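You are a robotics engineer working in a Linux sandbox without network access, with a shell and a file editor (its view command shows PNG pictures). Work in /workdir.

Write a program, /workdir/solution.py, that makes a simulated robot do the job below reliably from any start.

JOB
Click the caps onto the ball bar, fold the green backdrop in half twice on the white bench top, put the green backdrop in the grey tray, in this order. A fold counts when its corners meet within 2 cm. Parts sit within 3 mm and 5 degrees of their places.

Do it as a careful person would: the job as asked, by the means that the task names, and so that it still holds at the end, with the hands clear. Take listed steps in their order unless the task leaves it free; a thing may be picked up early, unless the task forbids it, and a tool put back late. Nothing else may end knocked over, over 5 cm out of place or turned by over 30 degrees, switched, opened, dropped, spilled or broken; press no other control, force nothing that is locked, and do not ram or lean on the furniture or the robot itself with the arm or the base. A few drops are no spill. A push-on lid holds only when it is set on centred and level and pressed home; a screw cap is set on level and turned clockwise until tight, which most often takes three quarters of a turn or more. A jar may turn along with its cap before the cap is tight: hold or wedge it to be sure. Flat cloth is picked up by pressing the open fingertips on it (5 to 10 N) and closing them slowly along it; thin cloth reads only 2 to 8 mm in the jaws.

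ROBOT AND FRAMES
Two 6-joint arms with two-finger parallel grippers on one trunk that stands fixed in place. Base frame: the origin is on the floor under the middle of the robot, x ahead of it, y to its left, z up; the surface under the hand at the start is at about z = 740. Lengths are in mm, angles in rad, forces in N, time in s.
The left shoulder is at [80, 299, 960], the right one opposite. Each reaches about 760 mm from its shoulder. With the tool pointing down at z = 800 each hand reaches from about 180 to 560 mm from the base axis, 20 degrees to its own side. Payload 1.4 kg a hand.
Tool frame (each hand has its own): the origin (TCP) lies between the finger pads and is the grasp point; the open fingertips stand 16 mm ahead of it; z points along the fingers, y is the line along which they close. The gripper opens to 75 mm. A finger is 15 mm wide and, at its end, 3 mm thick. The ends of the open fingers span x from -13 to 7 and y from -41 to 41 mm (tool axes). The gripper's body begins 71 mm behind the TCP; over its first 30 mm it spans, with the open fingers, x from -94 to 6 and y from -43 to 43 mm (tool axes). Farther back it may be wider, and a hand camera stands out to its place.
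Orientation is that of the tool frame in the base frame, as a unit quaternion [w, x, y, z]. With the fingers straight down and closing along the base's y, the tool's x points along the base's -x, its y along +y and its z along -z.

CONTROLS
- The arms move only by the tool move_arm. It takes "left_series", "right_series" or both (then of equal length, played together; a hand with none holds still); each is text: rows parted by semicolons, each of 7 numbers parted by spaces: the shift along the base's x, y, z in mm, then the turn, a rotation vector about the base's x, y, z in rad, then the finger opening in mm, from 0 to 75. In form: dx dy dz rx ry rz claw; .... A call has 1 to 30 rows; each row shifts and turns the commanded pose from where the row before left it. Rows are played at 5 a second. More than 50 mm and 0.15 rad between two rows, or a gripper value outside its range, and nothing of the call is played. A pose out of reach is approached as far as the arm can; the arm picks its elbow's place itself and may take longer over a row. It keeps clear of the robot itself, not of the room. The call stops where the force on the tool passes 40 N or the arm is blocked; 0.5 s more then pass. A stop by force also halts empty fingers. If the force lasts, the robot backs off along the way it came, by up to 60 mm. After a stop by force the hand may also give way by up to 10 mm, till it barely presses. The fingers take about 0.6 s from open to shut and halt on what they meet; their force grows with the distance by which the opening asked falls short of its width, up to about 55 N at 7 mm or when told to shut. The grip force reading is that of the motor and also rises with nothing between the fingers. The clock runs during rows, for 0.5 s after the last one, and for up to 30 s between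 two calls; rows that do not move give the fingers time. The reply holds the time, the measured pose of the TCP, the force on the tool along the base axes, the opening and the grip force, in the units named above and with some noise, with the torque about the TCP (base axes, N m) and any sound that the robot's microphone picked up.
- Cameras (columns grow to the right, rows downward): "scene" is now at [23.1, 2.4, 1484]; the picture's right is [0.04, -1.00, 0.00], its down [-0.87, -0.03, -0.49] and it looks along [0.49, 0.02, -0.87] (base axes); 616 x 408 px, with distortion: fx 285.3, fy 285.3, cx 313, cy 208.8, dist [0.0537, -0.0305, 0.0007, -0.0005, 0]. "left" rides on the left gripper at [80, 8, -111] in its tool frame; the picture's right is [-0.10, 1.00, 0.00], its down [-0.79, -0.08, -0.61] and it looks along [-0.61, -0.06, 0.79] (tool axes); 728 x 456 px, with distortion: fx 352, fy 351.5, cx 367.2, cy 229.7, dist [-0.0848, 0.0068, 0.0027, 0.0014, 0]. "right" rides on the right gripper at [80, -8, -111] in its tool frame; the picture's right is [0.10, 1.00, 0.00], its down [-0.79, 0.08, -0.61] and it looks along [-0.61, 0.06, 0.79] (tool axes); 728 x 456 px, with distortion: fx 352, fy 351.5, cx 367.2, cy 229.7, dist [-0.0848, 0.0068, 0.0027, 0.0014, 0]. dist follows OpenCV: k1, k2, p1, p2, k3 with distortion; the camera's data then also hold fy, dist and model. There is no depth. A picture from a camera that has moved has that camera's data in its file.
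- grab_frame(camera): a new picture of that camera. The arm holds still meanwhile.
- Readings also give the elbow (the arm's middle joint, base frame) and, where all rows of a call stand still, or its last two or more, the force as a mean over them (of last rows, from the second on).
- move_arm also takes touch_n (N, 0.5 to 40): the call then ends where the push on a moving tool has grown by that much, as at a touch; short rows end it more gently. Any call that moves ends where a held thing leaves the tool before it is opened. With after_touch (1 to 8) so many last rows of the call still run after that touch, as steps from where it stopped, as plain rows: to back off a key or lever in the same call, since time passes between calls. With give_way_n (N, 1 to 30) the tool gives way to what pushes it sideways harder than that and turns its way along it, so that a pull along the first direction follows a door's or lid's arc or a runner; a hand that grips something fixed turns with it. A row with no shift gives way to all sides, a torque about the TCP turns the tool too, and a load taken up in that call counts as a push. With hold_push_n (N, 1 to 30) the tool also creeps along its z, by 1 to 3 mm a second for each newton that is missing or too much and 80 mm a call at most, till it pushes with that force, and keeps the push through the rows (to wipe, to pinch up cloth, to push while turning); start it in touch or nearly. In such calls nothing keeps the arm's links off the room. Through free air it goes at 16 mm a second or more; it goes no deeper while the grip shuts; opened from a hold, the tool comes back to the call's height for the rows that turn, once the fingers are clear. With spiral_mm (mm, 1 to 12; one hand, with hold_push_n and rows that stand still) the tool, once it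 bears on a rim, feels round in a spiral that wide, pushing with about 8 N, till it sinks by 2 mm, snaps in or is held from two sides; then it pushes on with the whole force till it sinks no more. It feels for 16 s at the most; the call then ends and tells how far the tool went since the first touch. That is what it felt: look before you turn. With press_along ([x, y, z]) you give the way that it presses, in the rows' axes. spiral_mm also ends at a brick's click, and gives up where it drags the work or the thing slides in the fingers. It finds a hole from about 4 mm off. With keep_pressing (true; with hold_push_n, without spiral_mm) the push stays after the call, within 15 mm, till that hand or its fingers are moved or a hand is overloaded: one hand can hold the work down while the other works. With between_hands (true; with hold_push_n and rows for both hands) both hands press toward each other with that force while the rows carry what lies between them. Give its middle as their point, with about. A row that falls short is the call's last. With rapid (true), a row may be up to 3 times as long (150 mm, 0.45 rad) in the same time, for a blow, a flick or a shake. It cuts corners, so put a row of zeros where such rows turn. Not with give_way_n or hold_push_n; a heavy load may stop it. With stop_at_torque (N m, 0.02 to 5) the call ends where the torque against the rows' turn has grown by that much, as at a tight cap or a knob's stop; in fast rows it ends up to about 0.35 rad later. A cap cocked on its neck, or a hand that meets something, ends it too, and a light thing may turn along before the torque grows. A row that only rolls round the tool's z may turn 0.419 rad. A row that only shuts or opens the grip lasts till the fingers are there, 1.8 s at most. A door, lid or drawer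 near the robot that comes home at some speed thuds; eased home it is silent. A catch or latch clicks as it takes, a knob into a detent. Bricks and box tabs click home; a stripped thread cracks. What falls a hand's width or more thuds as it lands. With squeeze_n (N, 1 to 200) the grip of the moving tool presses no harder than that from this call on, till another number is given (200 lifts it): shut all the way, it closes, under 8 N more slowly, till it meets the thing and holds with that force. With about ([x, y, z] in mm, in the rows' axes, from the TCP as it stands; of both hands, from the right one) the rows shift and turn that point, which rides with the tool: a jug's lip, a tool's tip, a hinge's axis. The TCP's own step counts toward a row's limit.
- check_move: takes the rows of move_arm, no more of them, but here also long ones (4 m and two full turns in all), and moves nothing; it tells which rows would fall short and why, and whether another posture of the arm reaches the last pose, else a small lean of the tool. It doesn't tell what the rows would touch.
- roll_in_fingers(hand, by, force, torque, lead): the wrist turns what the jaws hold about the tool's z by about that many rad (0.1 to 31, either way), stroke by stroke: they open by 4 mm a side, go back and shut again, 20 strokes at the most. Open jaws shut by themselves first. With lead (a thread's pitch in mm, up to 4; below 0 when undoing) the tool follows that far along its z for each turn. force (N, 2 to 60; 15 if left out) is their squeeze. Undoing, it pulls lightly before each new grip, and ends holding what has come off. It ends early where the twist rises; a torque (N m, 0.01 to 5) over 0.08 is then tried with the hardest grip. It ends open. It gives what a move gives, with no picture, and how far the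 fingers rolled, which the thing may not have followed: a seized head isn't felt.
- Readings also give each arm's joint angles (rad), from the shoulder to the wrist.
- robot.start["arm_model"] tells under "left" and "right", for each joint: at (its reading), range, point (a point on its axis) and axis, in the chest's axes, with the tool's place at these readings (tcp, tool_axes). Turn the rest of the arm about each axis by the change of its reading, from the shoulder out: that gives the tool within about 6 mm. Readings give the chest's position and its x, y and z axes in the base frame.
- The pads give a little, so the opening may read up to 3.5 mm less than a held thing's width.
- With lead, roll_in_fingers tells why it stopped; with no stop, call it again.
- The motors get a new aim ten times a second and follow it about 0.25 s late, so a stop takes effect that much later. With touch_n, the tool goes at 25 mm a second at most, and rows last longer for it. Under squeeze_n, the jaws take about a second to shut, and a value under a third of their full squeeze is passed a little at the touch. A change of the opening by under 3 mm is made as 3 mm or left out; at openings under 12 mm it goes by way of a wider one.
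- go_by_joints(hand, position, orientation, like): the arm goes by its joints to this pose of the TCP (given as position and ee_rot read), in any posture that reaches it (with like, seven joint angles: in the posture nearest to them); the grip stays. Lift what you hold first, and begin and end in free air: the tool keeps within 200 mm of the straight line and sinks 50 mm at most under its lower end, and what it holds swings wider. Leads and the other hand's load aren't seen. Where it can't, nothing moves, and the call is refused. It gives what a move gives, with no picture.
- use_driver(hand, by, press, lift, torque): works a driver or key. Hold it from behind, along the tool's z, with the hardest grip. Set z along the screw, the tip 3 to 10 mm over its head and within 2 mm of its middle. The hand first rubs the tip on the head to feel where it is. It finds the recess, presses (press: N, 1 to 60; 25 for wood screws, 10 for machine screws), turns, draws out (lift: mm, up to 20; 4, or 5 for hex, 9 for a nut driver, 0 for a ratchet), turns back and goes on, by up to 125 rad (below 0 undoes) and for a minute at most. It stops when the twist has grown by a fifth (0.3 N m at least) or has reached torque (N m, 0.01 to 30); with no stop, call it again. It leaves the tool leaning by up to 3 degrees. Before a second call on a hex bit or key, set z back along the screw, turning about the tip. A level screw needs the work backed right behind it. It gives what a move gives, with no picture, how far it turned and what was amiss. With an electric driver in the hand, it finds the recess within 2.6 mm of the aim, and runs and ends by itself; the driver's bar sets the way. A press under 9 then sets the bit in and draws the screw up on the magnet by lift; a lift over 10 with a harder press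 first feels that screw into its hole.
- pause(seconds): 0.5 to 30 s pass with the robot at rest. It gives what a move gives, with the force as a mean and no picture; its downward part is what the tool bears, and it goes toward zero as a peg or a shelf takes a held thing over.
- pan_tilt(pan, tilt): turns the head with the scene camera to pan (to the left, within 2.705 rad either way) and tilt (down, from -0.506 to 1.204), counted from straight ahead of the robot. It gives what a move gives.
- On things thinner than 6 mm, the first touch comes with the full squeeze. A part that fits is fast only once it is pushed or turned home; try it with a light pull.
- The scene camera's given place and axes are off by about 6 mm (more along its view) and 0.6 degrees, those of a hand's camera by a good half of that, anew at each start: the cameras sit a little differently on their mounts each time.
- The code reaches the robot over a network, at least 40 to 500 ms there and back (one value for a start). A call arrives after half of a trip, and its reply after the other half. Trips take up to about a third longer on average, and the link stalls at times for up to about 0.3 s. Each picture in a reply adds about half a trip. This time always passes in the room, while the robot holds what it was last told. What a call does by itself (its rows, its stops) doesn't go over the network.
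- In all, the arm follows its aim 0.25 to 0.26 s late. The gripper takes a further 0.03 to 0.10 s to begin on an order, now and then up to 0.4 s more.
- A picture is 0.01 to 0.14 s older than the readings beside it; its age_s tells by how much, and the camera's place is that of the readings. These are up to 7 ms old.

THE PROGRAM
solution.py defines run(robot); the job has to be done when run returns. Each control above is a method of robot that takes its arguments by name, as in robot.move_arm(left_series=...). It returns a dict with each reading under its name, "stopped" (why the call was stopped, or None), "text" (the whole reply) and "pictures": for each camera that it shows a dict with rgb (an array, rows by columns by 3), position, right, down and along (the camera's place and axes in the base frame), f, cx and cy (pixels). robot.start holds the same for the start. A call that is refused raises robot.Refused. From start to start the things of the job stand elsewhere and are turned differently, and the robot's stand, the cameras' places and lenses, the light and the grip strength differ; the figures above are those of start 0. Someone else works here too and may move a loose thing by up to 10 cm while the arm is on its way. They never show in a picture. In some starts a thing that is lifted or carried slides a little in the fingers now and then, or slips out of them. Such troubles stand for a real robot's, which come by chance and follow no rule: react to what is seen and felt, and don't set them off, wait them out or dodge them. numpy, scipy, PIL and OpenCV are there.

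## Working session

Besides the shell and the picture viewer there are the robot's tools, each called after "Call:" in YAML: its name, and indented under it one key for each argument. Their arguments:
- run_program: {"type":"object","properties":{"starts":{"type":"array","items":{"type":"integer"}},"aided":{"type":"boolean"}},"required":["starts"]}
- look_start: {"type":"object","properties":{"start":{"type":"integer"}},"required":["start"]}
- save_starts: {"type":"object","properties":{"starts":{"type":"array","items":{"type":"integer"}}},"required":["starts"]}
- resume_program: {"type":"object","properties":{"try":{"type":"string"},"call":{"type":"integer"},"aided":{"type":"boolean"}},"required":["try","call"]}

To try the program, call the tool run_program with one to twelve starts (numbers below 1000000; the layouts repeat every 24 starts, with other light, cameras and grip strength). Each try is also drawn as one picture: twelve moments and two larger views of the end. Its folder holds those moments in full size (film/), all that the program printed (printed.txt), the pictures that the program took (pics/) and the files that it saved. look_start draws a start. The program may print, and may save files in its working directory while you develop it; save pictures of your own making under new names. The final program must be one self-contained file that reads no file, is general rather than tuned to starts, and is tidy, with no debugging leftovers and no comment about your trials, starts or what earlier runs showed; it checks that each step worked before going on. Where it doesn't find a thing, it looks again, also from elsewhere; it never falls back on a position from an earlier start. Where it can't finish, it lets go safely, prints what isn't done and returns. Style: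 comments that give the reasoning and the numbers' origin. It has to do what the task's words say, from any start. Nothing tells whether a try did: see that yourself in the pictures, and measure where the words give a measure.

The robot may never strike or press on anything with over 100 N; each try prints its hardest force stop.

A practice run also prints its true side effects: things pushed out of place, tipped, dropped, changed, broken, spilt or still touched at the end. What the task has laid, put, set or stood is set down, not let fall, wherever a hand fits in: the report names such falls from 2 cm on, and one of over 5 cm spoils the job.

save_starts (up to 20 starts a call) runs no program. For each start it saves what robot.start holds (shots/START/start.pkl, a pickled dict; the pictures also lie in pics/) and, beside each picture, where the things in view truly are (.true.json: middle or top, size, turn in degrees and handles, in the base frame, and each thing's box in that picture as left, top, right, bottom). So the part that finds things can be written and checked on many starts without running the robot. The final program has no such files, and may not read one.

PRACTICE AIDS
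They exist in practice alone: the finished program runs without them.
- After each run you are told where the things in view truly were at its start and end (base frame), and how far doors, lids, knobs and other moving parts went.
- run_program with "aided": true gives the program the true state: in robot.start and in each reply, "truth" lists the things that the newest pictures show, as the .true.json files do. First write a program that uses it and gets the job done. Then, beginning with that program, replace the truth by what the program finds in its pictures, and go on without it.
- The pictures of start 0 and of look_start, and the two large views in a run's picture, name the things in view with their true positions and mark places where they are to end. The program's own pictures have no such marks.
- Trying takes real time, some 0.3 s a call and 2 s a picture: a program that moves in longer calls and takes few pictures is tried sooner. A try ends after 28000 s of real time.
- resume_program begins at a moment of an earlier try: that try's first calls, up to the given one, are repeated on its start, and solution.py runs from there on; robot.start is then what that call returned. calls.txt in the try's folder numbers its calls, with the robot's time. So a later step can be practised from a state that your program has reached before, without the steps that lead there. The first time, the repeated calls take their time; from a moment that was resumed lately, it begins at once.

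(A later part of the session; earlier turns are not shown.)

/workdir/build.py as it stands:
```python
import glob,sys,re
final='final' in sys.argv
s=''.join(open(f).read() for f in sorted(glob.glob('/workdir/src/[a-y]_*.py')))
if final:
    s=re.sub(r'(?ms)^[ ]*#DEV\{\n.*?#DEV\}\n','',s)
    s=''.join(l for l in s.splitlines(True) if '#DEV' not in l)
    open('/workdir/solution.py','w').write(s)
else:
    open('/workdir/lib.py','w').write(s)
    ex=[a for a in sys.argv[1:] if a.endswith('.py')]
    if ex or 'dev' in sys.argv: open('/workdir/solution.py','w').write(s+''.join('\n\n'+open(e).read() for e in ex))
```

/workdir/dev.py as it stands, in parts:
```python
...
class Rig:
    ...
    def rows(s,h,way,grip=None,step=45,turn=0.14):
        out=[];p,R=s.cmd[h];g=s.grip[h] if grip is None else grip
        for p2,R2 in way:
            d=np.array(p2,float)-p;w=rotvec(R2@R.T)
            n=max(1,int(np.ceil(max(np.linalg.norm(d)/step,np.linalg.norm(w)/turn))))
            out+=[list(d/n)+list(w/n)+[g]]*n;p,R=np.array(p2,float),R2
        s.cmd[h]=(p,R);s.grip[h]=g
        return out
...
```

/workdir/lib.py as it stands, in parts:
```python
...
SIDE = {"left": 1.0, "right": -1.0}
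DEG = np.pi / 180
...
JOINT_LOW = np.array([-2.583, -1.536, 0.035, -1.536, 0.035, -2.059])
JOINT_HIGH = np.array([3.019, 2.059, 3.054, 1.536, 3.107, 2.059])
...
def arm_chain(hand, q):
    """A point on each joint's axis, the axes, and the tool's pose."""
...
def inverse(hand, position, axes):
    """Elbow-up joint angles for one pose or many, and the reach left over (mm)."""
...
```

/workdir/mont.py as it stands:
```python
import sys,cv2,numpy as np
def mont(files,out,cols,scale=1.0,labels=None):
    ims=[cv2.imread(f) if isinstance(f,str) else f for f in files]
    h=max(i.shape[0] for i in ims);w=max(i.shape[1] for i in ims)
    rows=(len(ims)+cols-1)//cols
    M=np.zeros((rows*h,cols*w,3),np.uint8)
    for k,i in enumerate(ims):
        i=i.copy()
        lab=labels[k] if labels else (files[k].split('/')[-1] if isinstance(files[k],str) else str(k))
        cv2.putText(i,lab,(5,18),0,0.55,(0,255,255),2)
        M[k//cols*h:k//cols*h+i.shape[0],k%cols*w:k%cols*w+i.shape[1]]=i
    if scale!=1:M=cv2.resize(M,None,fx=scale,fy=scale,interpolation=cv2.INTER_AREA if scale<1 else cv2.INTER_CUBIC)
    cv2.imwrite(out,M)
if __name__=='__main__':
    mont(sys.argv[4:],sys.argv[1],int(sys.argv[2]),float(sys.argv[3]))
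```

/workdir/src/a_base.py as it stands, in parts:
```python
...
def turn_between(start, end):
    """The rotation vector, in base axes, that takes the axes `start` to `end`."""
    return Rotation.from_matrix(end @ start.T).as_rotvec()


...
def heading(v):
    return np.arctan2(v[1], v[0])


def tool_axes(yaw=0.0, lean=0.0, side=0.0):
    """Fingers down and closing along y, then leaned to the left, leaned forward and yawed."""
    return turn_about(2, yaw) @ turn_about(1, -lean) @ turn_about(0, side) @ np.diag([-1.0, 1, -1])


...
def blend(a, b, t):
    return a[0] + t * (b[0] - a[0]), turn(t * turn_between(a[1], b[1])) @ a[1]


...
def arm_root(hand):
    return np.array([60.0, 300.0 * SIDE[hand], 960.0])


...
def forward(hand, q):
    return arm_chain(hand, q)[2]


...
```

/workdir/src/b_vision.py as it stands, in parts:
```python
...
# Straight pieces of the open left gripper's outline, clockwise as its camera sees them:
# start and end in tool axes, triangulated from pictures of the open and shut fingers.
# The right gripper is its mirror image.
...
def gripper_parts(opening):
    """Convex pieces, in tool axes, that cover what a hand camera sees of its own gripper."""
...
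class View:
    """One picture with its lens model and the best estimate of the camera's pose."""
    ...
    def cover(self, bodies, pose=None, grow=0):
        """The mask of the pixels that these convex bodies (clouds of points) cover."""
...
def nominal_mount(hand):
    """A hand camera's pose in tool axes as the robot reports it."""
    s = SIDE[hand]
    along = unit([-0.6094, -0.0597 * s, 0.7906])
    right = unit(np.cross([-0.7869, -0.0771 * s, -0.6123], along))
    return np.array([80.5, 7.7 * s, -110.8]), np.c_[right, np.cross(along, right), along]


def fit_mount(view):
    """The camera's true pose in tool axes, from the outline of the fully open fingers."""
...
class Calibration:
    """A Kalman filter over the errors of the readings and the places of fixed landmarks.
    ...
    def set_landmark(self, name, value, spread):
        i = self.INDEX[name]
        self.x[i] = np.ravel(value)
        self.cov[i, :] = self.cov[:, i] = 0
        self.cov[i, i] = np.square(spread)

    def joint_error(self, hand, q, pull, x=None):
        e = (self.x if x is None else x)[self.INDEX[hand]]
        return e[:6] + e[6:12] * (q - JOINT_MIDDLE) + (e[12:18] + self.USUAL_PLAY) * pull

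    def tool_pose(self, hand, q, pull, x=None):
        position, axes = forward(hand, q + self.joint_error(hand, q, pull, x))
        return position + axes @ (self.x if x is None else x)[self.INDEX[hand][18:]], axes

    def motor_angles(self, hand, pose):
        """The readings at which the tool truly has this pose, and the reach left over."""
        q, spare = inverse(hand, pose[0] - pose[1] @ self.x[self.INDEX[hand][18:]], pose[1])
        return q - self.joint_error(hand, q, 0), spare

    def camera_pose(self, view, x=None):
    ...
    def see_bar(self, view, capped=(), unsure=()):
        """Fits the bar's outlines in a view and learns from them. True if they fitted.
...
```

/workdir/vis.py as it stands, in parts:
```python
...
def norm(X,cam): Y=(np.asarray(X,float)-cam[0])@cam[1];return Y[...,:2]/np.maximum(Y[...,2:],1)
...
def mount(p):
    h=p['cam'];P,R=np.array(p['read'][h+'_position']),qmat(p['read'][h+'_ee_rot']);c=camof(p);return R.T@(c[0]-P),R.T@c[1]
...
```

```bash
cd /workdir && python3 build.py && cat > t11.py <<'E'
from lib import *
import pickle
np.set_printoptions(precision=3,suppress=True,linewidth=170)
D=pickle.load(open('runs/008_start1/data.pkl','rb'))
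h='left';T=[];E=[];dq=[]
for cmd,r in D['log'][1:]:
    qj=np.array(r[h+'_joint angles'])[[0,1,3,4,5,6]]
    R=Rotation.from_quat(np.roll(r[h+'_ee_rot'],-1)).as_matrix()
    q=inverse(h,np.array(r[h+'_position']),R)[0];qc=inverse(h,*cmd[h])[0]
    P,A,(p,_)=arm_chain(h,qj)
    tau=np.cross(A,p-P)@np.array(r[h+'_wrist_force'])/1000+A@np.array(r[h+'_moment'])
    T.append(tau);E.append(qc-qj);dq.append(np.r_[(q-qj)/DEG,p-r[h+'_position']])
T,E,dq=map(np.array,(T,E,dq))
print(dq.mean(0),dq.std(0))
for j in range(6):
    A=np.c_[E[:,j],np.ones(len(E))];c=np.linalg.lstsq(A,T[:,j],rcond=None)[0];print(j,c,(T[:,j]-A@c).std(),T[:,j].std())
print(np.c_[E/DEG,T][:28])
print(D['log'][5][1])
E
python3 t11.py
```

```text
[ 0.013 -0.     0.004 -0.009  0.009  0.012 -0.009  0.06   0.017] [0.043 0.049 0.067 0.07  0.058 0.071 0.279 0.224 0.275]
0 [-32.629  -0.02 ] 0.1799415495290842 0.31204688152504356
1 [-18.748   0.16 ] 0.6614126620751253 0.7634274263070899
2 [-62.753  -0.171] 0.7851358979250094 1.2463633011941853
3 [-15.582   0.031] 0.8101889637300924 0.8450881319835103
4 [0.25  0.019] 0.14393734032450334 0.14400430488434224
5 [-6.616 -0.008] 0.057413912240156524 0.09705069689168079
[[ 0.524  1.069 -0.82  -1.009  0.977  0.518 -0.396  0.387  1.658  1.328  0.135 -0.147]
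 [ 0.409  1.069 -0.82  -1.009  0.977  0.518 -0.23   0.509  1.736  1.312  0.054 -0.157]
 [ 0.709  1.312 -0.52  -0.48   1.277  0.818 -0.344 -0.045  0.864  0.891  0.123 -0.132]
 [ 0.722  1.383 -0.22  -0.18   1.176  0.602 -0.616 -0.527  0.133  0.565  0.24  -0.158]
 [ 0.621  0.995  0.08   0.12   1.19   0.787 -0.254 -0.17   0.628  0.724  0.049 -0.158]
 [ 0.635  1.181  0.38   0.305  1.318  0.686 -0.276 -0.784 -0.768 -0.109  0.036 -0.093]
 [ 0.648  1.194  0.68   0.605  1.217  0.7   -0.242 -0.521 -0.077  0.222  0.024 -0.057]
 [ 0.605  1.265  0.808  0.905  1.173  0.885 -0.204 -0.909 -0.851 -0.15   0.027 -0.089]
 [ 0.733  1.393  0.592  1.205  1.301  0.727 -0.458 -0.756 -0.68  -0.117  0.131 -0.121]
 [ 0.403  1.063  0.606  1.104  1.085  0.683 -0.123 -0.773 -0.434  0.099  0.019 -0.102]
 [ 0.345  1.063  0.606  0.99   0.971  0.626 -0.72  -0.442 -0.063  0.189  0.283 -0.147]
 [ 0.103  0.763  0.306  0.69   0.671  0.211 -0.384 -0.11   0.224  0.25   0.156 -0.142]
 [-0.083  0.463  0.006  0.39   0.371  0.026  0.038 -0.112 -0.066 -0.001 -0.055  0.009]
 [-0.154  0.163 -0.409  0.204  0.071 -0.274 -0.076 -0.027  0.348  0.361 -0.007  0.037]
 [-0.454 -0.022 -0.594 -0.096 -0.115 -0.574  0.413  0.429  0.738  0.372 -0.198  0.086]
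 [-0.696 -0.322 -0.894 -0.396 -0.415 -0.874  0.084  1.061  1.324  0.465 -0.07   0.034]
 [-0.653 -0.622 -1.08  -0.696 -0.715 -0.773  0.288  1.06   1.308  0.508 -0.145  0.11 ]
 [-0.494 -0.922 -1.322 -0.996 -1.015 -0.672  0.24   1.032  1.295  0.517 -0.055  0.108]
 [-0.45  -1.108 -1.278 -1.181 -1.028 -0.571  0.414  0.96   1.118  0.402 -0.125  0.099]
 [-0.579 -1.408 -1.292 -1.195 -1.214 -0.814  0.628  1.164  0.76  -0.052 -0.231  0.139]
 [-0.478 -1.708 -1.134 -1.208 -1.113 -0.713  0.437  0.992  0.692  0.006 -0.117  0.076]
 [-0.491 -1.893 -1.204 -1.107 -1.012 -0.669  0.39   1.124  0.688 -0.066 -0.096  0.177]
 [-0.275 -1.334 -1.504 -0.605 -1.082 -0.797  0.406  0.736  0.04  -0.406 -0.132  0.114]
 [-0.289 -1.519 -1.804 -0.905 -1.096 -0.81   0.41   1.462  1.469  0.407 -0.118  0.135]
 [-0.474 -1.705 -1.417 -0.976 -1.109 -0.767  0.09   0.99   0.434 -0.191  0.004  0.113]
 [-0.545 -1.432 -1.602 -0.76  -1.123 -0.78   0.345  1.319  0.995  0.098 -0.032  0.056]
 [-0.444 -1.502 -1.902 -0.774 -1.022 -0.679  0.526  1.201  0.956  0.171 -0.158  0.128]
 [ 0.391 -1.464 -1.58   1.89   1.862  1.11  -0.168  1.411  1.29   0.186 -0.01  -0.08 ]]
{'stopped': None, 'time': 11.2, 'left_position': [392.1, 248.3, 897.4], 'left_ee_rot': [0.074, 0.003, 0.997, -0.001], 'left_wrist_force': [-2.6, 1.5, 1.2], 'left_moment': [-0.11, 0.05, -0.11], 'left_grip_width': 74.9, 'left_finger_force': 0.2, 'left_joint angles': [0.145, 0.314, 0.0, 1.777, 0.904, 1.59, 0.14], 'left_elbow': [160.2, 285.0, 1210.9], 'right_position': [286.1, -424.5, 997.0], 'right_ee_rot': [0.002, 0.264, 0.965, -0.008], 'right_wrist_force': [5.0, -1.7, 2.2], 'right_moment': [-0.11, -0.03, -0.08], 'right_grip_width': 74.9, 'right_finger_force': 0.1, 'right_joint angles': [-0.499, 0.108, 0.0, 1.642, 1.384, 1.585, 0.033], 'right_elbow': [103.0, -323.1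, 1221.9], "left joints allow a turn about the tool's z of": [2.269, -1.92], 'chest position': [0.0, 0.1, 960.0], 'chest axes': [[1.0, 0.0, 0.0], [0.0, 1.0, 0.0], [0.0, 0.0, 1.0]], 'head pan, tilt': [0.075, 1.023], 'truth': [{'name': 'sphere cap', 'centre': [388.0, 440.0, 759.0], 'size': [38.0, 38.0, 50.0], 'yaw': -104.0, 'tilt': 90, 'foot_top_z': [740.0, 778.0]}, {'name': 'sphere cap', 'centre': [473.0, 442.0, 759.0], 'size': [38.0, 38.0, 50.0], 'yaw': -176.0, 'tilt': 90, 'foot_top_z': [740.0, 778.0]}, {'name': 'sphere cap', 'centre': [641.0, 232.0, 759.0], 'size': [38.0, 38.0, 50.0], 'yaw': 90.0, 'tilt': 90, 'foot_top_z': [740.0, 778.0]}, {'name': 'sphere cap', 'centre': [644.0, 425.0, 759.0], 'size': [38.0, 38.0, 50.0], 'yaw': -149.0, 'tilt': 90, 'foot_top_z': [740.0, 778.0]}, {'name': 'green backdrop', 'centre': [479.0, 13.0, 741.0], 'corners': [[657.0, -154.0, 741.0], [604.0, 221.0, 742.0], [302.0, 180.0, 741.0], [352.0, -196.0, 741.0]], 'top_z': 752.0, 'own_corners': [[302.0, 180.0, 741.0], [352.0, -196.0, 741.0], [657.0, -154.0, 741.0], [604.0, 221.0, 742.0]], 'lies_open': 0.99}, {'name': 'white bench top', 'top': [548.0, -295.0, 740.0], 'size': [1620.0, 590.0], 'yaw': -90.0}, {'name': 'tray', 'top': [464.0, -370.0, 744.0], 'size': [244.0, 284.0], 'yaw': -88.0}, {'name': 'ball bar', 'centre': [433.0, 290.0, 771.0], 'size': [44.0, 260.0, 62.0], 'yaw': -90.0, 'tilt': 0, 'foot_top_z': [740.0, 802.0]}, {'name': 'grey tray', 'centre': [464.0, -370.0, 752.0], 'size': [250.0, 290.0, 25.0], 'yaw': -88.0, 'tilt': 0, 'foot_top_z': [740.0, 765.0]}, {'name': 'hexagon post', 'centre': [517.0, -546.0, 776.0], 'size': [25.0, 22.0, 59.0], 'yaw': -90.0, 'tilt': 0, 'foot_top_z': [747.0, 806.0]}, {'name': 'post holder', 'centre': [488.0, -575.0, 747.0], 'size': [100.0, 220.0, 14.0],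 'yaw': -90.0, 'tilt': 0, 'foot_top_z': [740.0, 754.0]}, {'name': 'hexagon post', 'centre': [575.0, -546.0, 776.0], 'size': [25.0, 22.0, 59.0], 'yaw': -90.0, 'tilt': 0, 'foot_top_z': [747.0, 806.0]}, {'name': 'long cage bar', 'centre': [310.0, -780.0, 748.0], 'size': [186.0, 24.0, 16.0], 'yaw': -90.0, 'tilt': 0, 'foot_top_z': [740.0, 756.0]}, {'name': 'long cage bar', 'centre': [368.0, -780.0, 748.0], 'size': [186.0, 24.0, 16.0], 'yaw': -90.0, 'tilt': 0, 'foot_top_z': [740.0, 756.0]}]}
```

```bash
cd /workdir && cat > src/c_motion.py <<'E'


# --------------------------------------------------------------------------------------
# Motion
# --------------------------------------------------------------------------------------

# A joint stops this far short of its command (measured in slow sweeps), so every
# command leads the wanted angle by that much in the direction of travel.
FRICTION_BAND = np.array([0.42, 1.2, 1.15, 1.15, 1.1, 0.72]) * DEG
ROW_SHIFT, ROW_TURN = 48.0, 0.145  # just inside move_arm's limits for a row
OPEN = 75.0


class Stopped(Exception):
    """A move was cut short by force or because the arm was blocked."""


class Arm:
    """One arm's readings, and what it was last told."""

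    def __init__(self, hand, calibration, reply):
        self.hand, self.calibration = hand, calibration
        self.read(reply)
        self.goal = self.q  # the motor angles wanted
        self.lead = np.zeros(6)  # the command's lead over them
        self.told = forward(hand, self.q)  # move_arm's rows count from this pose
        self.opening = OPEN

    def read(self, reply):
        self.q = np.delete(np.array(reply[self.hand + "_joint angles"], float), 2)
        self.width = float(reply[self.hand + "_grip_width"])
        self.force = np.array(reply[self.hand + "_wrist_force"], float)

    @property
    def pull(self):
        """For each joint, from -1 to 1, which way its motor pulls."""
        return np.clip((self.goal + self.lead - self.q) / (0.65 * FRICTION_BAND), -1, 1)

    @property
    def pose(self):
        """Where the tool truly is."""
        return self.calibration.tool_pose(self.hand, self.q, self.pull)

    @property
    def target(self):
        """Where the tool is meant to be."""
        return self.calibration.tool_pose(self.hand, self.goal, np.clip(self.lead / FRICTION_BAND, -1, 1))

    def angles(self, pose):
        return self.calibration.motor_angles(self.hand, pose)[0]

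    def rows_to(self, command, opening):
        """The rows that take the commanded pose to these joint angles."""
        pose = forward(self.hand, command)
        shift, spin = pose[0] - self.told[0], turn_between(self.told[1], pose[1])
        self.told, self.opening = pose, opening
        return np.r_[shift, spin, opening]

    def step_to(self, q, opening, extra=0.0):
        """The row for one step of a path; `extra` is added to the command, to push."""
        self.lead = np.clip(self.lead + 8 * (q - self.goal), -FRICTION_BAND, FRICTION_BAND)
        self.goal = q
        return self.rows_to(q + self.lead + extra, opening)


class Rig:
    """Moves the arms in true coordinates and takes calibrated pictures."""

    def __init__(self, robot):
        self.robot = robot
        self.calibration = Calibration()
        self.arms = {hand: Arm(hand, self.calibration, robot.start) for hand in SIDE}
        self.reply = robot.start

    def note(self, reply):
        self.reply = reply
        for arm in self.arms.values():
            arm.read(reply)
        return reply

    def play(self, rows, **options):
        """Plays {hand: rows} together, splitting rows that are too long for move_arm."""
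        count = max(len(series) for series in rows.values())
        table = np.array([list(series) + [np.r_[np.zeros(6), series[-1][6]]] * (count - len(series))
                          for series in rows.values()])
        size = np.maximum(np.linalg.norm(table[..., :3], axis=2) / ROW_SHIFT,
                          np.linalg.norm(table[..., 3:6], axis=2) / ROW_TURN)
        parts = np.maximum(np.ceil(size.max(0)), 1).astype(int)
        table[..., :6] /= parts[:, None]
        table = np.repeat(table, parts, axis=1)
        for first in range(0, table.shape[1], 30):
            series = {hand + "_series": "; ".join(" ".join(f"{v:.5f}" for v in row) for row in part[first:first + 30])
                      for hand, part in zip(rows, table)}
            self.note(self.robot.move_arm(**series, **options))
            if self.reply["stopped"]:
                raise Stopped(self.reply["stopped"])

    def follow(self, paths, opening=None, **options):
        """Follows {hand: motor angles for each row}."""
        self.play({hand: [self.arms[hand].step_to(q, self.arms[hand].opening if opening is None else opening)
                          for q in path] for hand, path in paths.items()}, **options)

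    def line_path(self, hand, poses, step, start=None):
        """Motor angles along straight lines through these poses, `step` mm to a row."""
        arm, path = self.arms[hand], []
        here = arm.target if start is None else start
        for pose in poses:
            size = max(np.linalg.norm(pose[0] - here[0]), 300 * np.linalg.norm(turn_between(here[1], pose[1])))
            count = int(size / step) + 1
            path += [arm.angles(blend(here, pose, (k + 1) / count)) for k in range(count)]
            here = pose
        return path

    def line(self, hand, *poses, step=25.0, opening=None, **options):
        path = self.line_path(hand, poses, step)
        self.follow({hand: path + path[-1:]}, opening, **options)

    def joint_path(self, start, end):
        count = int(np.max(np.abs(end - start) / [0.07, 0.08, 0.08, 0.1, 0.12, 0.12])) + 1
        return list(np.linspace(start, end, count + 1)[1:])

    def swing(self, goals, opening=None):
        """Moves in joint space to {hand: motor angles}."""
        self.follow({hand: self.joint_path(self.arms[hand].goal, q) + [q] for hand, q in goals.items()}, opening)

    def settle(self, hand, pose=None, within=0.8, tries=4):
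        """Trims each joint's command until the tool is at the pose. Gives the miss in mm."""
        arm = self.arms[hand]
        pose = arm.target if pose is None else pose
        for attempt in range(tries + 1):
            now = arm.pose
            miss = max(np.linalg.norm(pose[0] - now[0]), 80 * np.linalg.norm(turn_between(now[1], pose[1])))
            if miss < within or attempt == tries:
                return miss
            goal = self.calibration.motor_angles(hand, pose, arm.pull)[0]
            error, held = goal - arm.q, arm.goal + arm.lead - arm.q
            # A joint that has to go on is pulled that much harder; one that has to
            # go back must first cross its friction band.
            onward = error * held > 0.6 * FRICTION_BAND * np.abs(error)
            lead = np.where(onward, held, 0.9 * FRICTION_BAND * np.sign(error))
            lead = np.where(np.abs(error) < 0.06 * DEG, held - error, lead)
            arm.goal, arm.lead = goal, np.clip(lead, -1.8 * FRICTION_BAND, 1.8 * FRICTION_BAND)
            self.play({hand: [arm.rows_to(arm.goal + arm.lead, arm.opening), np.r_[np.zeros(6), arm.opening]]})

    def grip(self, openings, rows=3, **options):
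        for hand, opening in openings.items():
            self.arms[hand].opening = opening
        self.play({hand: [np.r_[np.zeros(6), opening]] * rows for hand, opening in openings.items()}, **options)

    def as_view(self, camera, picture):
        view = View(camera, picture)
        if camera in SIDE:
            arm = self.arms[camera]
            offset, facing = nominal_mount(camera)
            axes = view.read_pose[1] @ facing.T  # the camera's data have more digits than the readings
            view.q, view.pull = inverse(camera, view.read_pose[0] - axes @ offset, axes)[0], arm.pull
            view.hidden = view.cover(gripper_parts(arm.width), self.calibration.mount[camera], 4)
        view.pose = self.calibration.camera_pose(view)
        return view

    def look(self, camera):
        reply = self.robot.grab_frame(camera=camera)
        view = self.as_view(camera, reply["pictures"][camera])
        view.truth = reply.get("truth")  #DEV
        return view
E
python3 - <<'E'
import re
p='/workdir/src/b_vision.py';s=open(p).read()
s=s.replace("def motor_angles(self, hand, pose):","def motor_angles(self, hand, pose, pull=0.0):").replace("return q - self.joint_error(hand, q, 0), spare","return q - self.joint_error(hand, q - self.joint_error(hand, q, pull), pull), spare")
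open(p,'w').write(s)
E
cat > xdev.py <<'E'
#DEV helpers appended to experiments
import pickle,sys,time
np.set_printoptions(precision=2,suppress=True,linewidth=190)
_f=None
def P(*a):
    global _f
    if _f is None:_f=open('log.txt','w')
    print(*a,file=_f,flush=True)
def T(rig,name): return [t for t in rig.reply.get('truth',[]) if t['name']==name]
def view_pose(cal,hand,target,axes,dist,off=20):
    """tool pose with target at distance dist on the ray `off` degrees from tool z"""
    m=cal.mount[hand][0];ray=np.array([-np.sin(off*DEG),-0.05*SIDE[hand],np.cos(off*DEG)])
    return np.asarray(target,float)-axes@(m+dist*ray),axes
def quick_cal(rig,hands=('left','right')):
    cal=rig.calibration
    for h in SIDE: cal.mount[h]=fit_mount(View(h,rig.robot.start['pictures'][h]))[0]
    bar=np.array(T(rig,'ball bar')[0]['centre']);cal.set_landmark('bar',[bar[0],bar[1],0],[.5,.5,.003])
    park={'left':(np.array([290,420,1020.]),tool_axes(20*DEG)),'right':(np.array([290,-420,1020.]),tool_axes(-20*DEG))}
    for h in hands:
        o='left' if h=='right' else 'right'
        rig.swing({o:rig.arms[o].angles(park[o])})
        az=heading(bar-arm_root(h))
        L=[(0,10,0,330),(50,0,20,300),(-50,0,-20,300),(0,35,0,300),(30,20,-15,260),(-30,20,15,260),(0,0,0,270)] if h=='left' else [(0,35,0,420),(-30,30,20,400),(20,40,-10,380),(-50,20,35,400),(0,50,0,360)]
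        for y,l,s,d in L:
            pose=view_pose(cal,h,bar,tool_axes(az+y*DEG,l*DEG,s*DEG),d)
            q,sp=cal.motor_angles(h,pose)
            if sp<10 or pose[0][2]<850 or (q<JOINT_LOW+.1).any() or (q>JOINT_HIGH-.1).any():P('skip',h,y,l,s,sp,pose[0]);continue
            rig.swing({h:q});v=rig.look(h);ok=cal.see_bar(v);P(h,ok,np.array(getattr(v,'bar_fit',0)),cal.x[cal.INDEX[h][:6]]/DEG)
    rig.swing({h:rig.arms[h].angles(park[h]) for h in SIDE})
def dump(rig):
    pickle.dump((rig.calibration,rig.arms),open('state.pkl','wb'))
def restore(robot,path):
    rig=Rig(robot);rig.calibration,rig.arms=pickle.load(open(path,'rb'));rig.note(robot.start);return rig
E
cat > x1.py <<'E'
def run(robot):
    rig=Rig(robot);quick_cal(rig)
    rig.look('scene');rig.note(robot.pause(seconds=.5))
    pickle.dump((rig.calibration.__dict__,{h:{k:v for k,v in a.__dict__.items() if k!='calibration'} for h,a in rig.arms.items()}),open('state.pkl','wb'))
    P(rig.reply['truth'])
E
python3 - <<'E'
p='/workdir/xdev.py';s=open(p).read()
s=s[:s.index('def dump')]+'''def dump(rig,name='state.pkl',**more):
    pickle.dump((rig.calibration.__dict__,{h:{k:v for k,v in a.__dict__.items() if k!='calibration'} for h,a in rig.arms.items()},more),open(name,'wb'))
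def restore(robot,path):
    rig=Rig(robot);d=pickle.load(open(path,'rb'));rig.calibration.__dict__.update(d[0])
    for h in SIDE:rig.arms[h].__dict__.update(d[1][h])
    rig.note(robot.start);rig.more=d[2] if len(d)>2 else {};return rig
'''
open(p,'w').write(s)
E
python3 build.py xdev.py x1.py
```

```text
(no output)
```

Call:
run_program:
  starts: [0]
  aided: true

```text
start 0: the program ran to its end; ended at 41 s after 25 calls; force stops 0; side effects: none; picture: runs/009_start0/film.png
truly, at the start (base frame, mm): sphere cap middle [653.0, 451.0, 759.0], turned -31.0 degrees; sphere cap middle [361.0, 394.0, 759.0], turned 169.0 degrees; sphere cap middle [281.0, 362.0, 759.0], turned -144.0 degrees; sphere cap middle [476.0, 379.0, 759.0], turned 149.0 degrees; green backdrop middle [440.0, 44.0, 741.0], its own corners [[278.0, 225.0, 741.0], [296.0, -154.0, 741.0], [604.0, -137.0, 741.0], [582.0, 241.0, 742.0]], 98% lying open; white bench top top [498.0, -295.0, 740.0], turned -90.0 degrees; tray top [412.0, -342.0, 744.0], turned -90.0 degrees; ball bar middle [383.0, 290.0, 771.0], turned -90.0 degrees; grey tray middle [412.0, -342.0, 752.0], turned -90.0 degrees
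truly, at the end (base frame, mm): sphere cap middle [653.0, 451.0, 759.0], turned -31.0 degrees; sphere cap middle [361.0, 394.0, 759.0], turned 169.0 degrees; sphere cap middle [281.0, 362.0, 759.0], turned -144.0 degrees; sphere cap middle [476.0, 379.0, 759.0], turned 149.0 degrees; green backdrop middle [440.0, 44.0, 741.0], its own corners [[278.0, 225.0, 741.0], [296.0, -154.0, 741.0], [604.0, -137.0, 741.0], [582.0, 241.0, 742.0]], 98% lying open; white bench top top [498.0, -295.0, 740.0], turned -90.0 degrees; tray top [412.0, -342.0, 744.0], turned -90.0 degrees; ball bar middle [383.0, 290.0, 771.0], turned -90.0 degrees; hexagon post middle [351.0, -546.0, 776.0], turned -90.0 degrees; hexagon post middle [409.0, -546.0, 776.0], turned -90.0 degrees; grey tray middle [412.0, -342.0, 752.0], turned -90.0 degrees; hexagon post middle [351.0, -604.0, 776.0], turned -90.0 degrees; hexagon post middle [467.0, -546.0, 776.0], turned -90.0 degrees; hexagon post middle [409.0, -604.0, 776.0], turned -90.0 degrees; post holder middle [438.0, -575.0, 747.0], turned -90.0 degrees; hexagon post middle [467.0, -604.0, 776.0], turned -90.0 degrees
```

```bash
cd /workdir && cut -c1-200 runs/009_start0/log.txt; tail -3 runs/009_start0/calls.txt; python3 mont.py v/a.png 4 0.6 runs/009_start0/pics/*.png; ls runs/009_start0/pics/*.png
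```

```text
left True [  0.91   0.5  192.  ] [-0.74  0.26  1.34 -0.14 -0.57  0.55]
skip left 50 0 20 45.433429242706154 [406.03 239.51 936.2 ]
skip left -50 0 -20 35.151724174689264 [422.03 349.15 930.22]
left True [  0.8    3.28 149.  ] [-0.79  0.68  0.34  0.73 -0.61  0.48]
left True [  0.99   5.1  167.  ] [-0.48  0.96 -0.46  1.37 -0.46  0.58]
left True [  0.73   4.32 166.  ] [-0.42  0.91 -0.65  1.65 -0.32  0.7 ]
left True [  0.88   8.36 177.  ] [-0.39  0.79 -0.75  1.37 -0.31  0.71]
right True [  0.97   0.49 108.  ] [-0.01 -0.36  0.39  0.79  1.46 -0.04]
right True [  0.95   0.25 114.  ] [ 0.12 -0.41  0.4   0.86  1.64  0.08]
right True [  0.94   0.51 121.  ] [ 0.1  -0.26  0.22  0.91  1.67  0.13]
right True [  0.96   0.14 105.  ] [ 0.11 -0.31  0.29  0.86  1.7   0.16]
right True [  0.92   1.11 117.  ] [ 0.27 -0.41  0.63  0.51  1.89  0.36]
[{'name': 'sphere cap', 'centre': [653.0, 451.0, 759.0], 'size': [38.0, 38.0, 50.0], 'yaw': -31.0, 'tilt': 90, 'foot_top_z': [740.0, 778.0]}, {'name': 'sphere cap', 'centre': [361.0, 394.0, 759.0], 's
23 39.4 s move_arm
24 39.4 s grab_frame
25 40.5 s pause
runs/009_start0/pics/000_left.png
runs/009_start0/pics/000_right.png
runs/009_start0/pics/000_scene.png
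runs/009_start0/pics/004_left.png
runs/009_start0/pics/006_left.png
runs/009_start0/pics/008_left.png
runs/009_start0/pics/011_left.png
runs/009_start0/pics/013_left.png
runs/009_start0/pics/017_right.png
runs/009_start0/pics/019_right.png
runs/009_start0/pics/021_right.png
runs/009_start0/pics/024_right.png
runs/009_start0/pics/026_right.png
runs/009_start0/pics/029_scene.png
```

View /workdir/v/a.png

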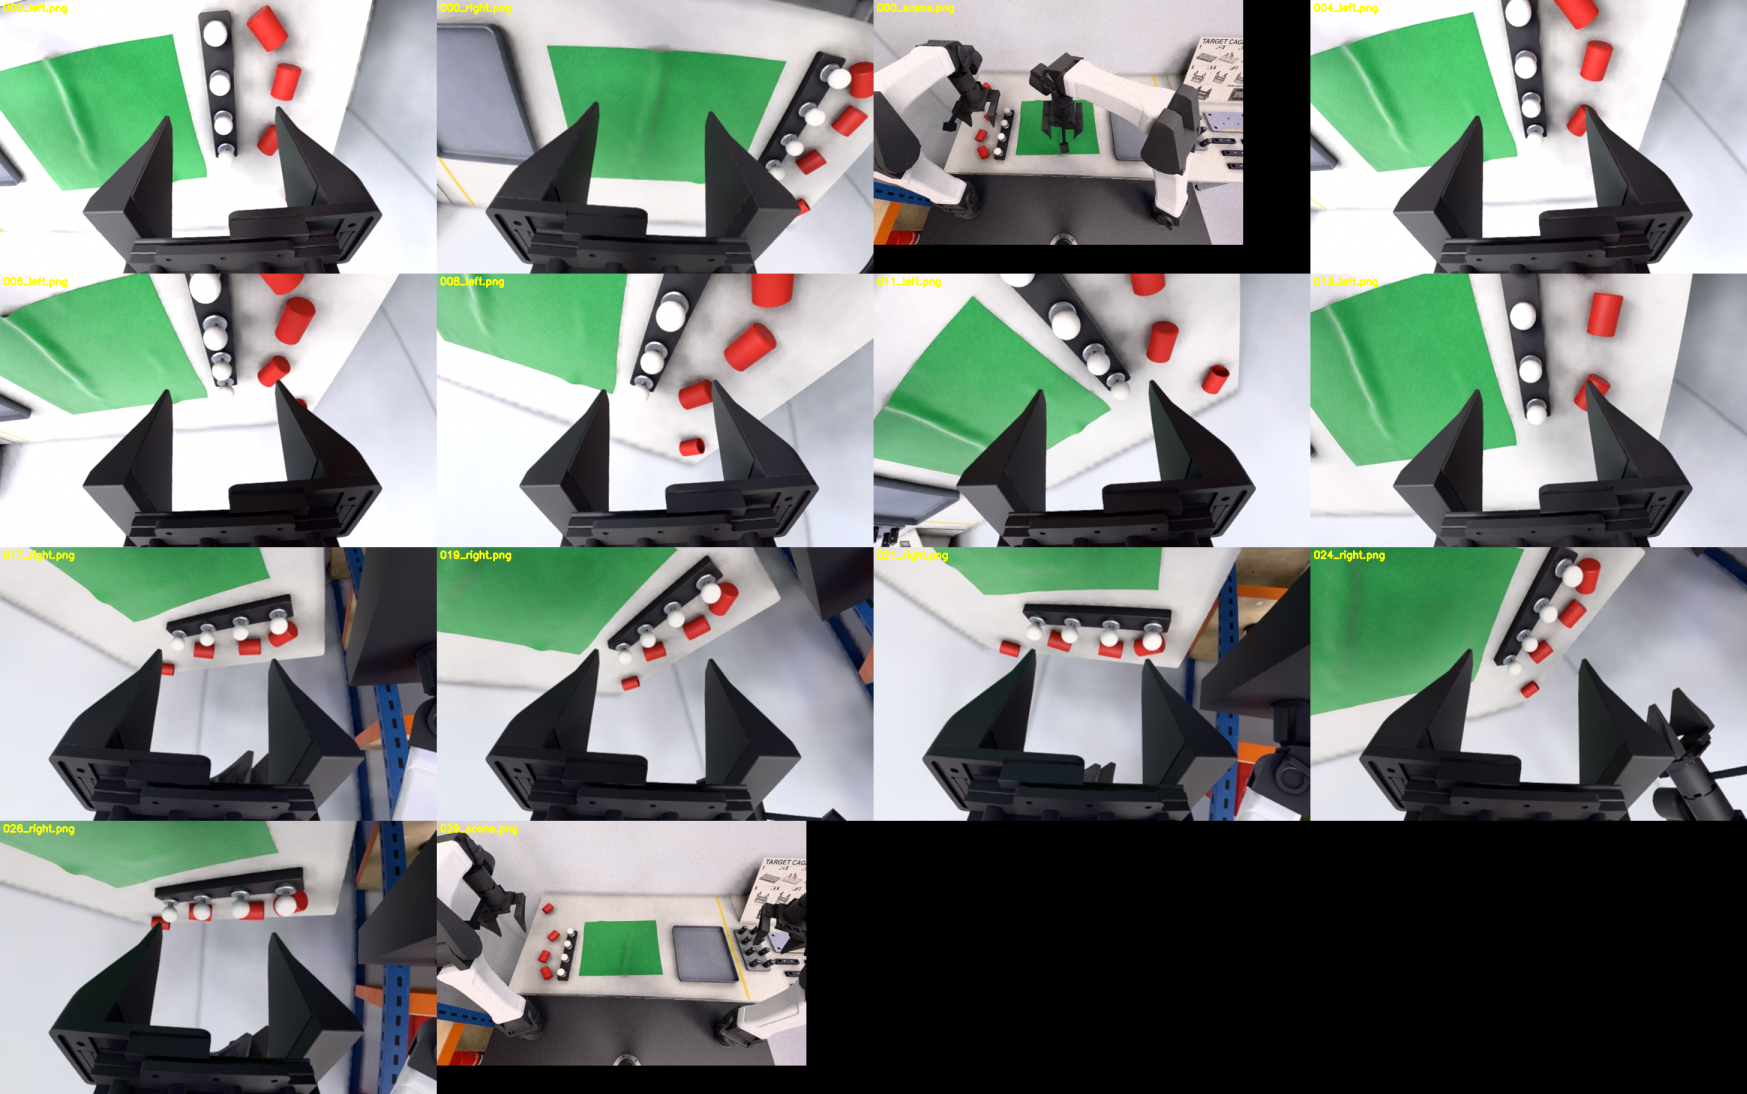

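```bash
cd /workdir && cat > x2.py <<'E'
def st(rig,h,tag):
    a=rig.arms[h];c=T(rig,'green backdrop')
    P(tag,'t',rig.reply['time'],'pos',a.pose[0],'tgt',a.target[0],'F',a.force,'w',a.width,rig.reply[h+'_finger_force'],'cmd-q',(inverse(h,*a.told)[0]-a.q)/DEG,c and (c[0].get('own_corners'),c[0].get('top_z')))
def run(robot):
    rig=restore(robot,'/workdir/runs/009_start0/state.pkl');cal=rig.calibration
    h='right';a=rig.arms[h]
    c=np.array([296,-154,741.]);p=c+[12,28,15];R=tool_axes(0,0)
    o=view_pose(cal,'left',p,tool_axes(-75*DEG,45*DEG),330)
    P(cal.motor_angles('left',o),o[0])
    rig.swing({h:a.angles((p+[0,0,80],R)),'left':rig.arms['left'].angles(o)},opening=45)
    rig.line(h,(p+[0,0,15],R));P(rig.settle(h));st(rig,h,'above')
    for dz in(8,4,0,-4,-8,-12,-16,-20):
        rig.line(h,(p+[0,0,dz],R));st(rig,h,'dz%d'%dz)
    rig.look(h);rig.look('left')
    rig.play({h:[np.r_[np.zeros(6),w] for w in np.linspace(42,20,6)]});st(rig,h,'half');rig.look(h);rig.look('left')
    rig.play({h:[np.r_[np.zeros(6),w] for w in (16,12,8,4,0,0,0)]});a.opening=0;st(rig,h,'shut');rig.look(h);rig.look('left')
    rig.line(h,(p+[0,0,40],R));st(rig,h,'up');rig.look(h);rig.look('left')
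    rig.line(h,(p+[50,30,100],R));st(rig,h,'up');rig.look(h);rig.look('left');rig.look('scene')
    rig.line(h,(p+[0,0,8],R));st(rig,h,'down');rig.grip({h:45});rig.line(h,(p+[0,0,60],R));st(rig,h,'rel');rig.look(h);rig.look('left')
    r=robot.go_by_joints(hand=h,position=list(a.told[0]+[0,0,30]),orientation=list(np.roll(Rotation.from_matrix(a.told[1]).as_quat(),1)));rig.note(r);P(r['text'][:600])
    a.told=(a.told[0]+[0,0,30],a.told[1]);st(rig,h,'gbj')
    q=inverse(h,*a.told)[0]
    rig.play({h:[a.rows_to(q+np.array([.45,1,-1,1,1,1])*x*DEG,45) for x in [2.5,2.5,-2,-2,1.6,1.6,-1.3,-1.3,1,1,-.7,-.7,0]]});st(rig,h,'dither')
E
python3 build.py xdev.py x2.py
```

```text
(no output)
```

Call:
resume_program:
  try: "009_start0"
  call: 25
  aided: true

```text
start 0: the program ran to its end; ended at 80 s after 36 calls; force stops 0; side effects: none; picture: runs/010_start0/film.png
truly, at the start (base frame, mm): sphere cap middle [653.0, 451.0, 759.0], turned -31.0 degrees; sphere cap middle [361.0, 394.0, 759.0], turned 169.0 degrees; sphere cap middle [281.0, 362.0, 759.0], turned -144.0 degrees; sphere cap middle [476.0, 379.0, 759.0], turned 149.0 degrees; green backdrop middle [440.0, 44.0, 741.0], its own corners [[278.0, 225.0, 741.0], [296.0, -154.0, 741.0], [604.0, -137.0, 741.0], [582.0, 241.0, 742.0]], 98% lying open; white bench top top [498.0, -295.0, 740.0], turned -90.0 degrees; tray top [412.0, -342.0, 744.0], turned -90.0 degrees; ball bar middle [383.0, 290.0, 771.0], turned -90.0 degrees; grey tray middle [412.0, -342.0, 752.0], turned -90.0 degrees
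truly, at the end (base frame, mm): sphere cap middle [653.0, 451.0, 759.0], turned -31.0 degrees; sphere cap middle [361.0, 394.0, 759.0], turned 169.0 degrees; sphere cap middle [281.0, 362.0, 759.0], turned -144.0 degrees; green backdrop middle [433.0, 34.0, 741.0], its own corners [[271.0, 217.0, 741.0], [292.0, -160.0, 741.0], [596.0, -149.0, 741.0], [575.0, 232.0, 742.0]], 99% lying open; white bench top top [498.0, -295.0, 740.0], turned -90.0 degrees; tray top [412.0, -342.0, 744.0], turned -90.0 degrees; grey tray middle [412.0, -342.0, 752.0], turned -90.0 degrees; ball bar middle [383.0, 290.0, 771.0], turned -90.0 degrees
```

```bash
cd /workdir && cut -c1-330 runs/010_start0/log.txt; python3 mont.py v/a.png 4 0.65 $(ls runs/010_start0/pics/*.png | grep -v 000_)
```

```text
(array([ 0.77, -0.07,  2.47,  0.01,  1.19, -0.43]), np.float64(286.36324521681433)) [275.19  36.06 874.96]
0.6584429902611566
above t 50.1 pos [ 307.85 -126.01  771.48] tgt [ 308.09 -126.59  771.61] F [ 0.2 -1.4 -4.2] w 44.9 0.1 cmd-q [ 0.11 -1.88 -1.06  1.04  0.92  0.7 ] ([[278.0, 225.0, 741.0], [296.0, -154.0, 741.0], [604.0, -137.0, 741.0], [582.0, 241.0, 742.0]], 752.0)
dz8 t 51.1 pos [ 303.8  -128.53  763.23] tgt [ 308.43 -126.42  764.7 ] F [ 0.2 -1.4  2.3] w 44.9 0.1 cmd-q [ 0.41  1.    0.79 -1.58  0.92  0.59] ([[278.0, 225.0, 741.0], [296.0, -154.0, 741.0], [604.0, -137.0, 741.0], [582.0, 241.0, 742.0]], 752.0)
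dz4 t 52.0 pos [ 304.94 -127.85  760.3 ] tgt [ 308.43 -126.41  760.7 ] F [ 0.8 -0.5  3.2] w 44.9 0.1 cmd-q [ 0.41  1.18  0.88 -1.56  0.92  0.59] ([[278.0, 225.0, 741.0], [296.0, -154.0, 741.0], [604.0, -137.0, 741.0], [582.0, 241.0, 742.0]], 752.0)
dz0 t 53.0 pos [ 304.87 -127.89  759.06] tgt [ 308.44 -126.41  756.7 ] F [-0.1 -0.7  6.4] w 44.9 0.1 cmd-q [ 0.41  1.59  1.01 -2.17  0.92  0.59] ([[278.0, 225.0, 741.0], [296.0, -154.0, 741.0], [604.0, -137.0, 741.0], [582.0, 241.0, 742.0]], 752.0)
dz-4 t 53.9 pos [ 304.93 -127.16  758.98] tgt [ 308.45 -126.4   752.7 ] F [-0.3 -1.5  9. ] w 44.9 0.2 cmd-q [ 0.29  2.24  1.13 -2.83  0.92  0.59] ([[278.0, 225.0, 741.0], [296.0, -154.0, 741.0], [604.0, -137.0, 741.0], [582.0, 241.0, 742.0]], 752.0)
dz-8 t 54.9 pos [ 304.59 -127.37  758.42] tgt [ 308.46 -126.4   748.7 ] F [ 0.5 -1.1 11.8] w 44.9 0.2 cmd-q [ 0.29  2.79  1.24 -3.6   0.92  0.59] ([[278.0, 225.0, 741.0], [296.0, -154.0, 741.0], [604.0, -137.0, 741.0], [582.0, 241.0, 742.0]], 752.0)
dz-12 t 55.9 pos [ 305.   -127.03  758.34] tgt [ 308.46 -126.4   744.7 ] F [-1.8 -2.7 16. ] w 44.9 0.4 cmd-q [ 0.29  3.46  1.33 -4.25  0.92  0.47] ([[278.0, 225.0, 741.0], [296.0, -154.0, 741.0], [604.0, -137.0, 741.0], [582.0, 241.0, 742.0]], 752.0)
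dz-16 t 56.8 pos [ 304.82 -127.14  758.06] tgt [ 308.47 -126.39  740.7 ] F [-1.9 -2.8 19.9] w 44.9 0.1 cmd-q [ 0.29  4.07  1.41 -5.    0.92  0.47] ([[278.0, 225.0, 741.0], [296.0, -154.0, 741.0], [604.0, -137.0, 741.0], [582.0, 241.0, 742.0]], 752.0)
dz-20 t 57.8 pos [ 304.82 -127.14  758.06] tgt [ 308.48 -126.39  736.7 ] F [-3.7 -4.5 22.5] w 44.9 1.0 cmd-q [ 0.29  4.76  1.47 -5.75  0.92  0.47] ([[278.0, 225.0, 741.0], [296.0, -154.0, 741.0], [604.0, -137.0, 741.0], [582.0, 241.0, 742.0]], 752.0)
half t 59.8 pos [ 304.49 -126.57  758.16] tgt [ 308.48 -126.39  736.7 ] F [-2.8 -2.8 20.4] w 19.4 2.3 cmd-q [ 0.29  4.76  1.47 -5.75  1.15  0.47] ([[275.0, 222.0, 741.0], [296.0, -141.0, 741.0], [602.0, -142.0, 741.0], [579.0, 238.0, 742.0]], 754.0)
shut t 66.8 pos [ 304.85 -127.05  757.73] tgt [ 308.48 -126.39  736.7 ] F [-1.8 -3.1 23.6] w 2.7 19.1 cmd-q [ 0.41  4.64  1.53 -5.75  1.15  0.47] ([[273.0, 219.0, 741.0], [298.0, -136.0, 741.0], [601.0, -144.0, 741.0], [577.0, 237.0, 742.0]], 754.0)
up t 68.4 pos [ 311.28 -123.77  793.97] tgt [ 308.28 -126.51  795.37] F [ 0.6  0.1 -3.8] w 2.7 18.6 cmd-q [ 0.46 -1.71 -0.67  1.65  1.15  0.7 ] ([[273.0, 218.0, 741.0], [304.0, -124.0, 763.0], [601.0, -144.0, 741.0], [577.0, 237.0, 742.0]], 789.0)
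up t 70.3 pos [359.78 -94.89 857.18] tgt [358.82 -96.37 856.53] F [-5.7 -4.4 -0.7] w 2.7 19.0 cmd-q [ 0.43  1.42 -1.29  1.6   1.04  0.5 ] ([[272.0, 218.0, 741.0], [351.0, -94.0, 825.0], [602.0, -144.0, 741.0], [577.0, 237.0, 742.0]], 852.0)
down t 72.4 pos [ 302.45 -127.41  762.69] tgt [ 308.43 -126.4   764.7 ] F [ 0.4 -0.2  3.4] w 2.7 18.3 cmd-q [ 0.18  1.    0.62 -1.41  0.92  0.15] ([[271.0, 217.0, 741.0], [294.0, -137.0, 741.0], [595.0, -150.0, 741.0], [575.0, 232.0, 742.0]], 758.0)
rel t 75.3 pos [ 307.93 -124.22  812.92] tgt [ 308.32 -126.47  815.36] F [ 1.4  0.1 -3.8] w 44.9 0.0 cmd-q [ 0.18 -1.65 -1.14  1.61  0.92  0.26] ([[271.0, 217.0, 741.0], [292.0, -160.0, 741.0], [596.0, -149.0, 741.0], [575.0, 232.0, 742.0]], 751.0)
time: 76.3
left_position: [308.1, 8.6, 864.3]
left_ee_rot: [0.292, 0.622, 0.7, -0.193]
left_wrist_force: [3.9, -3.6, -1.1]
left_moment: [0.16, 0.07, 0.09]
left_grip_width: 44.9
left_finger_force: 0.0
left_joint angles: [0.778, 0.154, 0.0, 2.262, 0.084, 1.23, -0.56]
left_elbow: [103.0, 258.0, 1220.9]
right_position: [317.5, -115.1, 845.9]
right_ee_rot: [0.007, 0.001, 1.0, 0.025]
right_wrist_force: [-0.4, -0.3, -2.8]
right_moment: [0.13, -0.06, 0.05]
right_grip_width: 44.9
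right_finger_force: 0.0
right_joint angles: [0.534, 0.394, 0.0, 1.901, 0.81, 1.536, 0.536]
right_elbow: [164.0, -238.0, 1203
gbj t 76.3 pos [ 314.38 -121.42  846.18] tgt [ 308.32 -126.47  815.36] F [-0.4 -0.3 -2.8] w 44.9 0.0 cmd-q [ 0.29 -1.36 -0.76  2.2   0.92  0.26] ([[271.0, 217.0, 741.0], [292.0, -160.0, 741.0], [596.0, -149.0, 741.0], [575.0, 232.0, 742.0]], 751.0)
dither t 79.5 pos [ 311.04 -124.77  854.63] tgt [ 308.32 -126.47  815.36] F [-0.9 -1.4 -1.1] w 44.9 0.1 cmd-q [ 0.06  0.01 -0.53  0.14 -0.05 -0.02] ([[271.0, 217.0, 741.0], [292.0, -160.0, 741.0], [596.0, -149.0, 741.0], [575.0, 232.0, 742.0]], 751.0)
```

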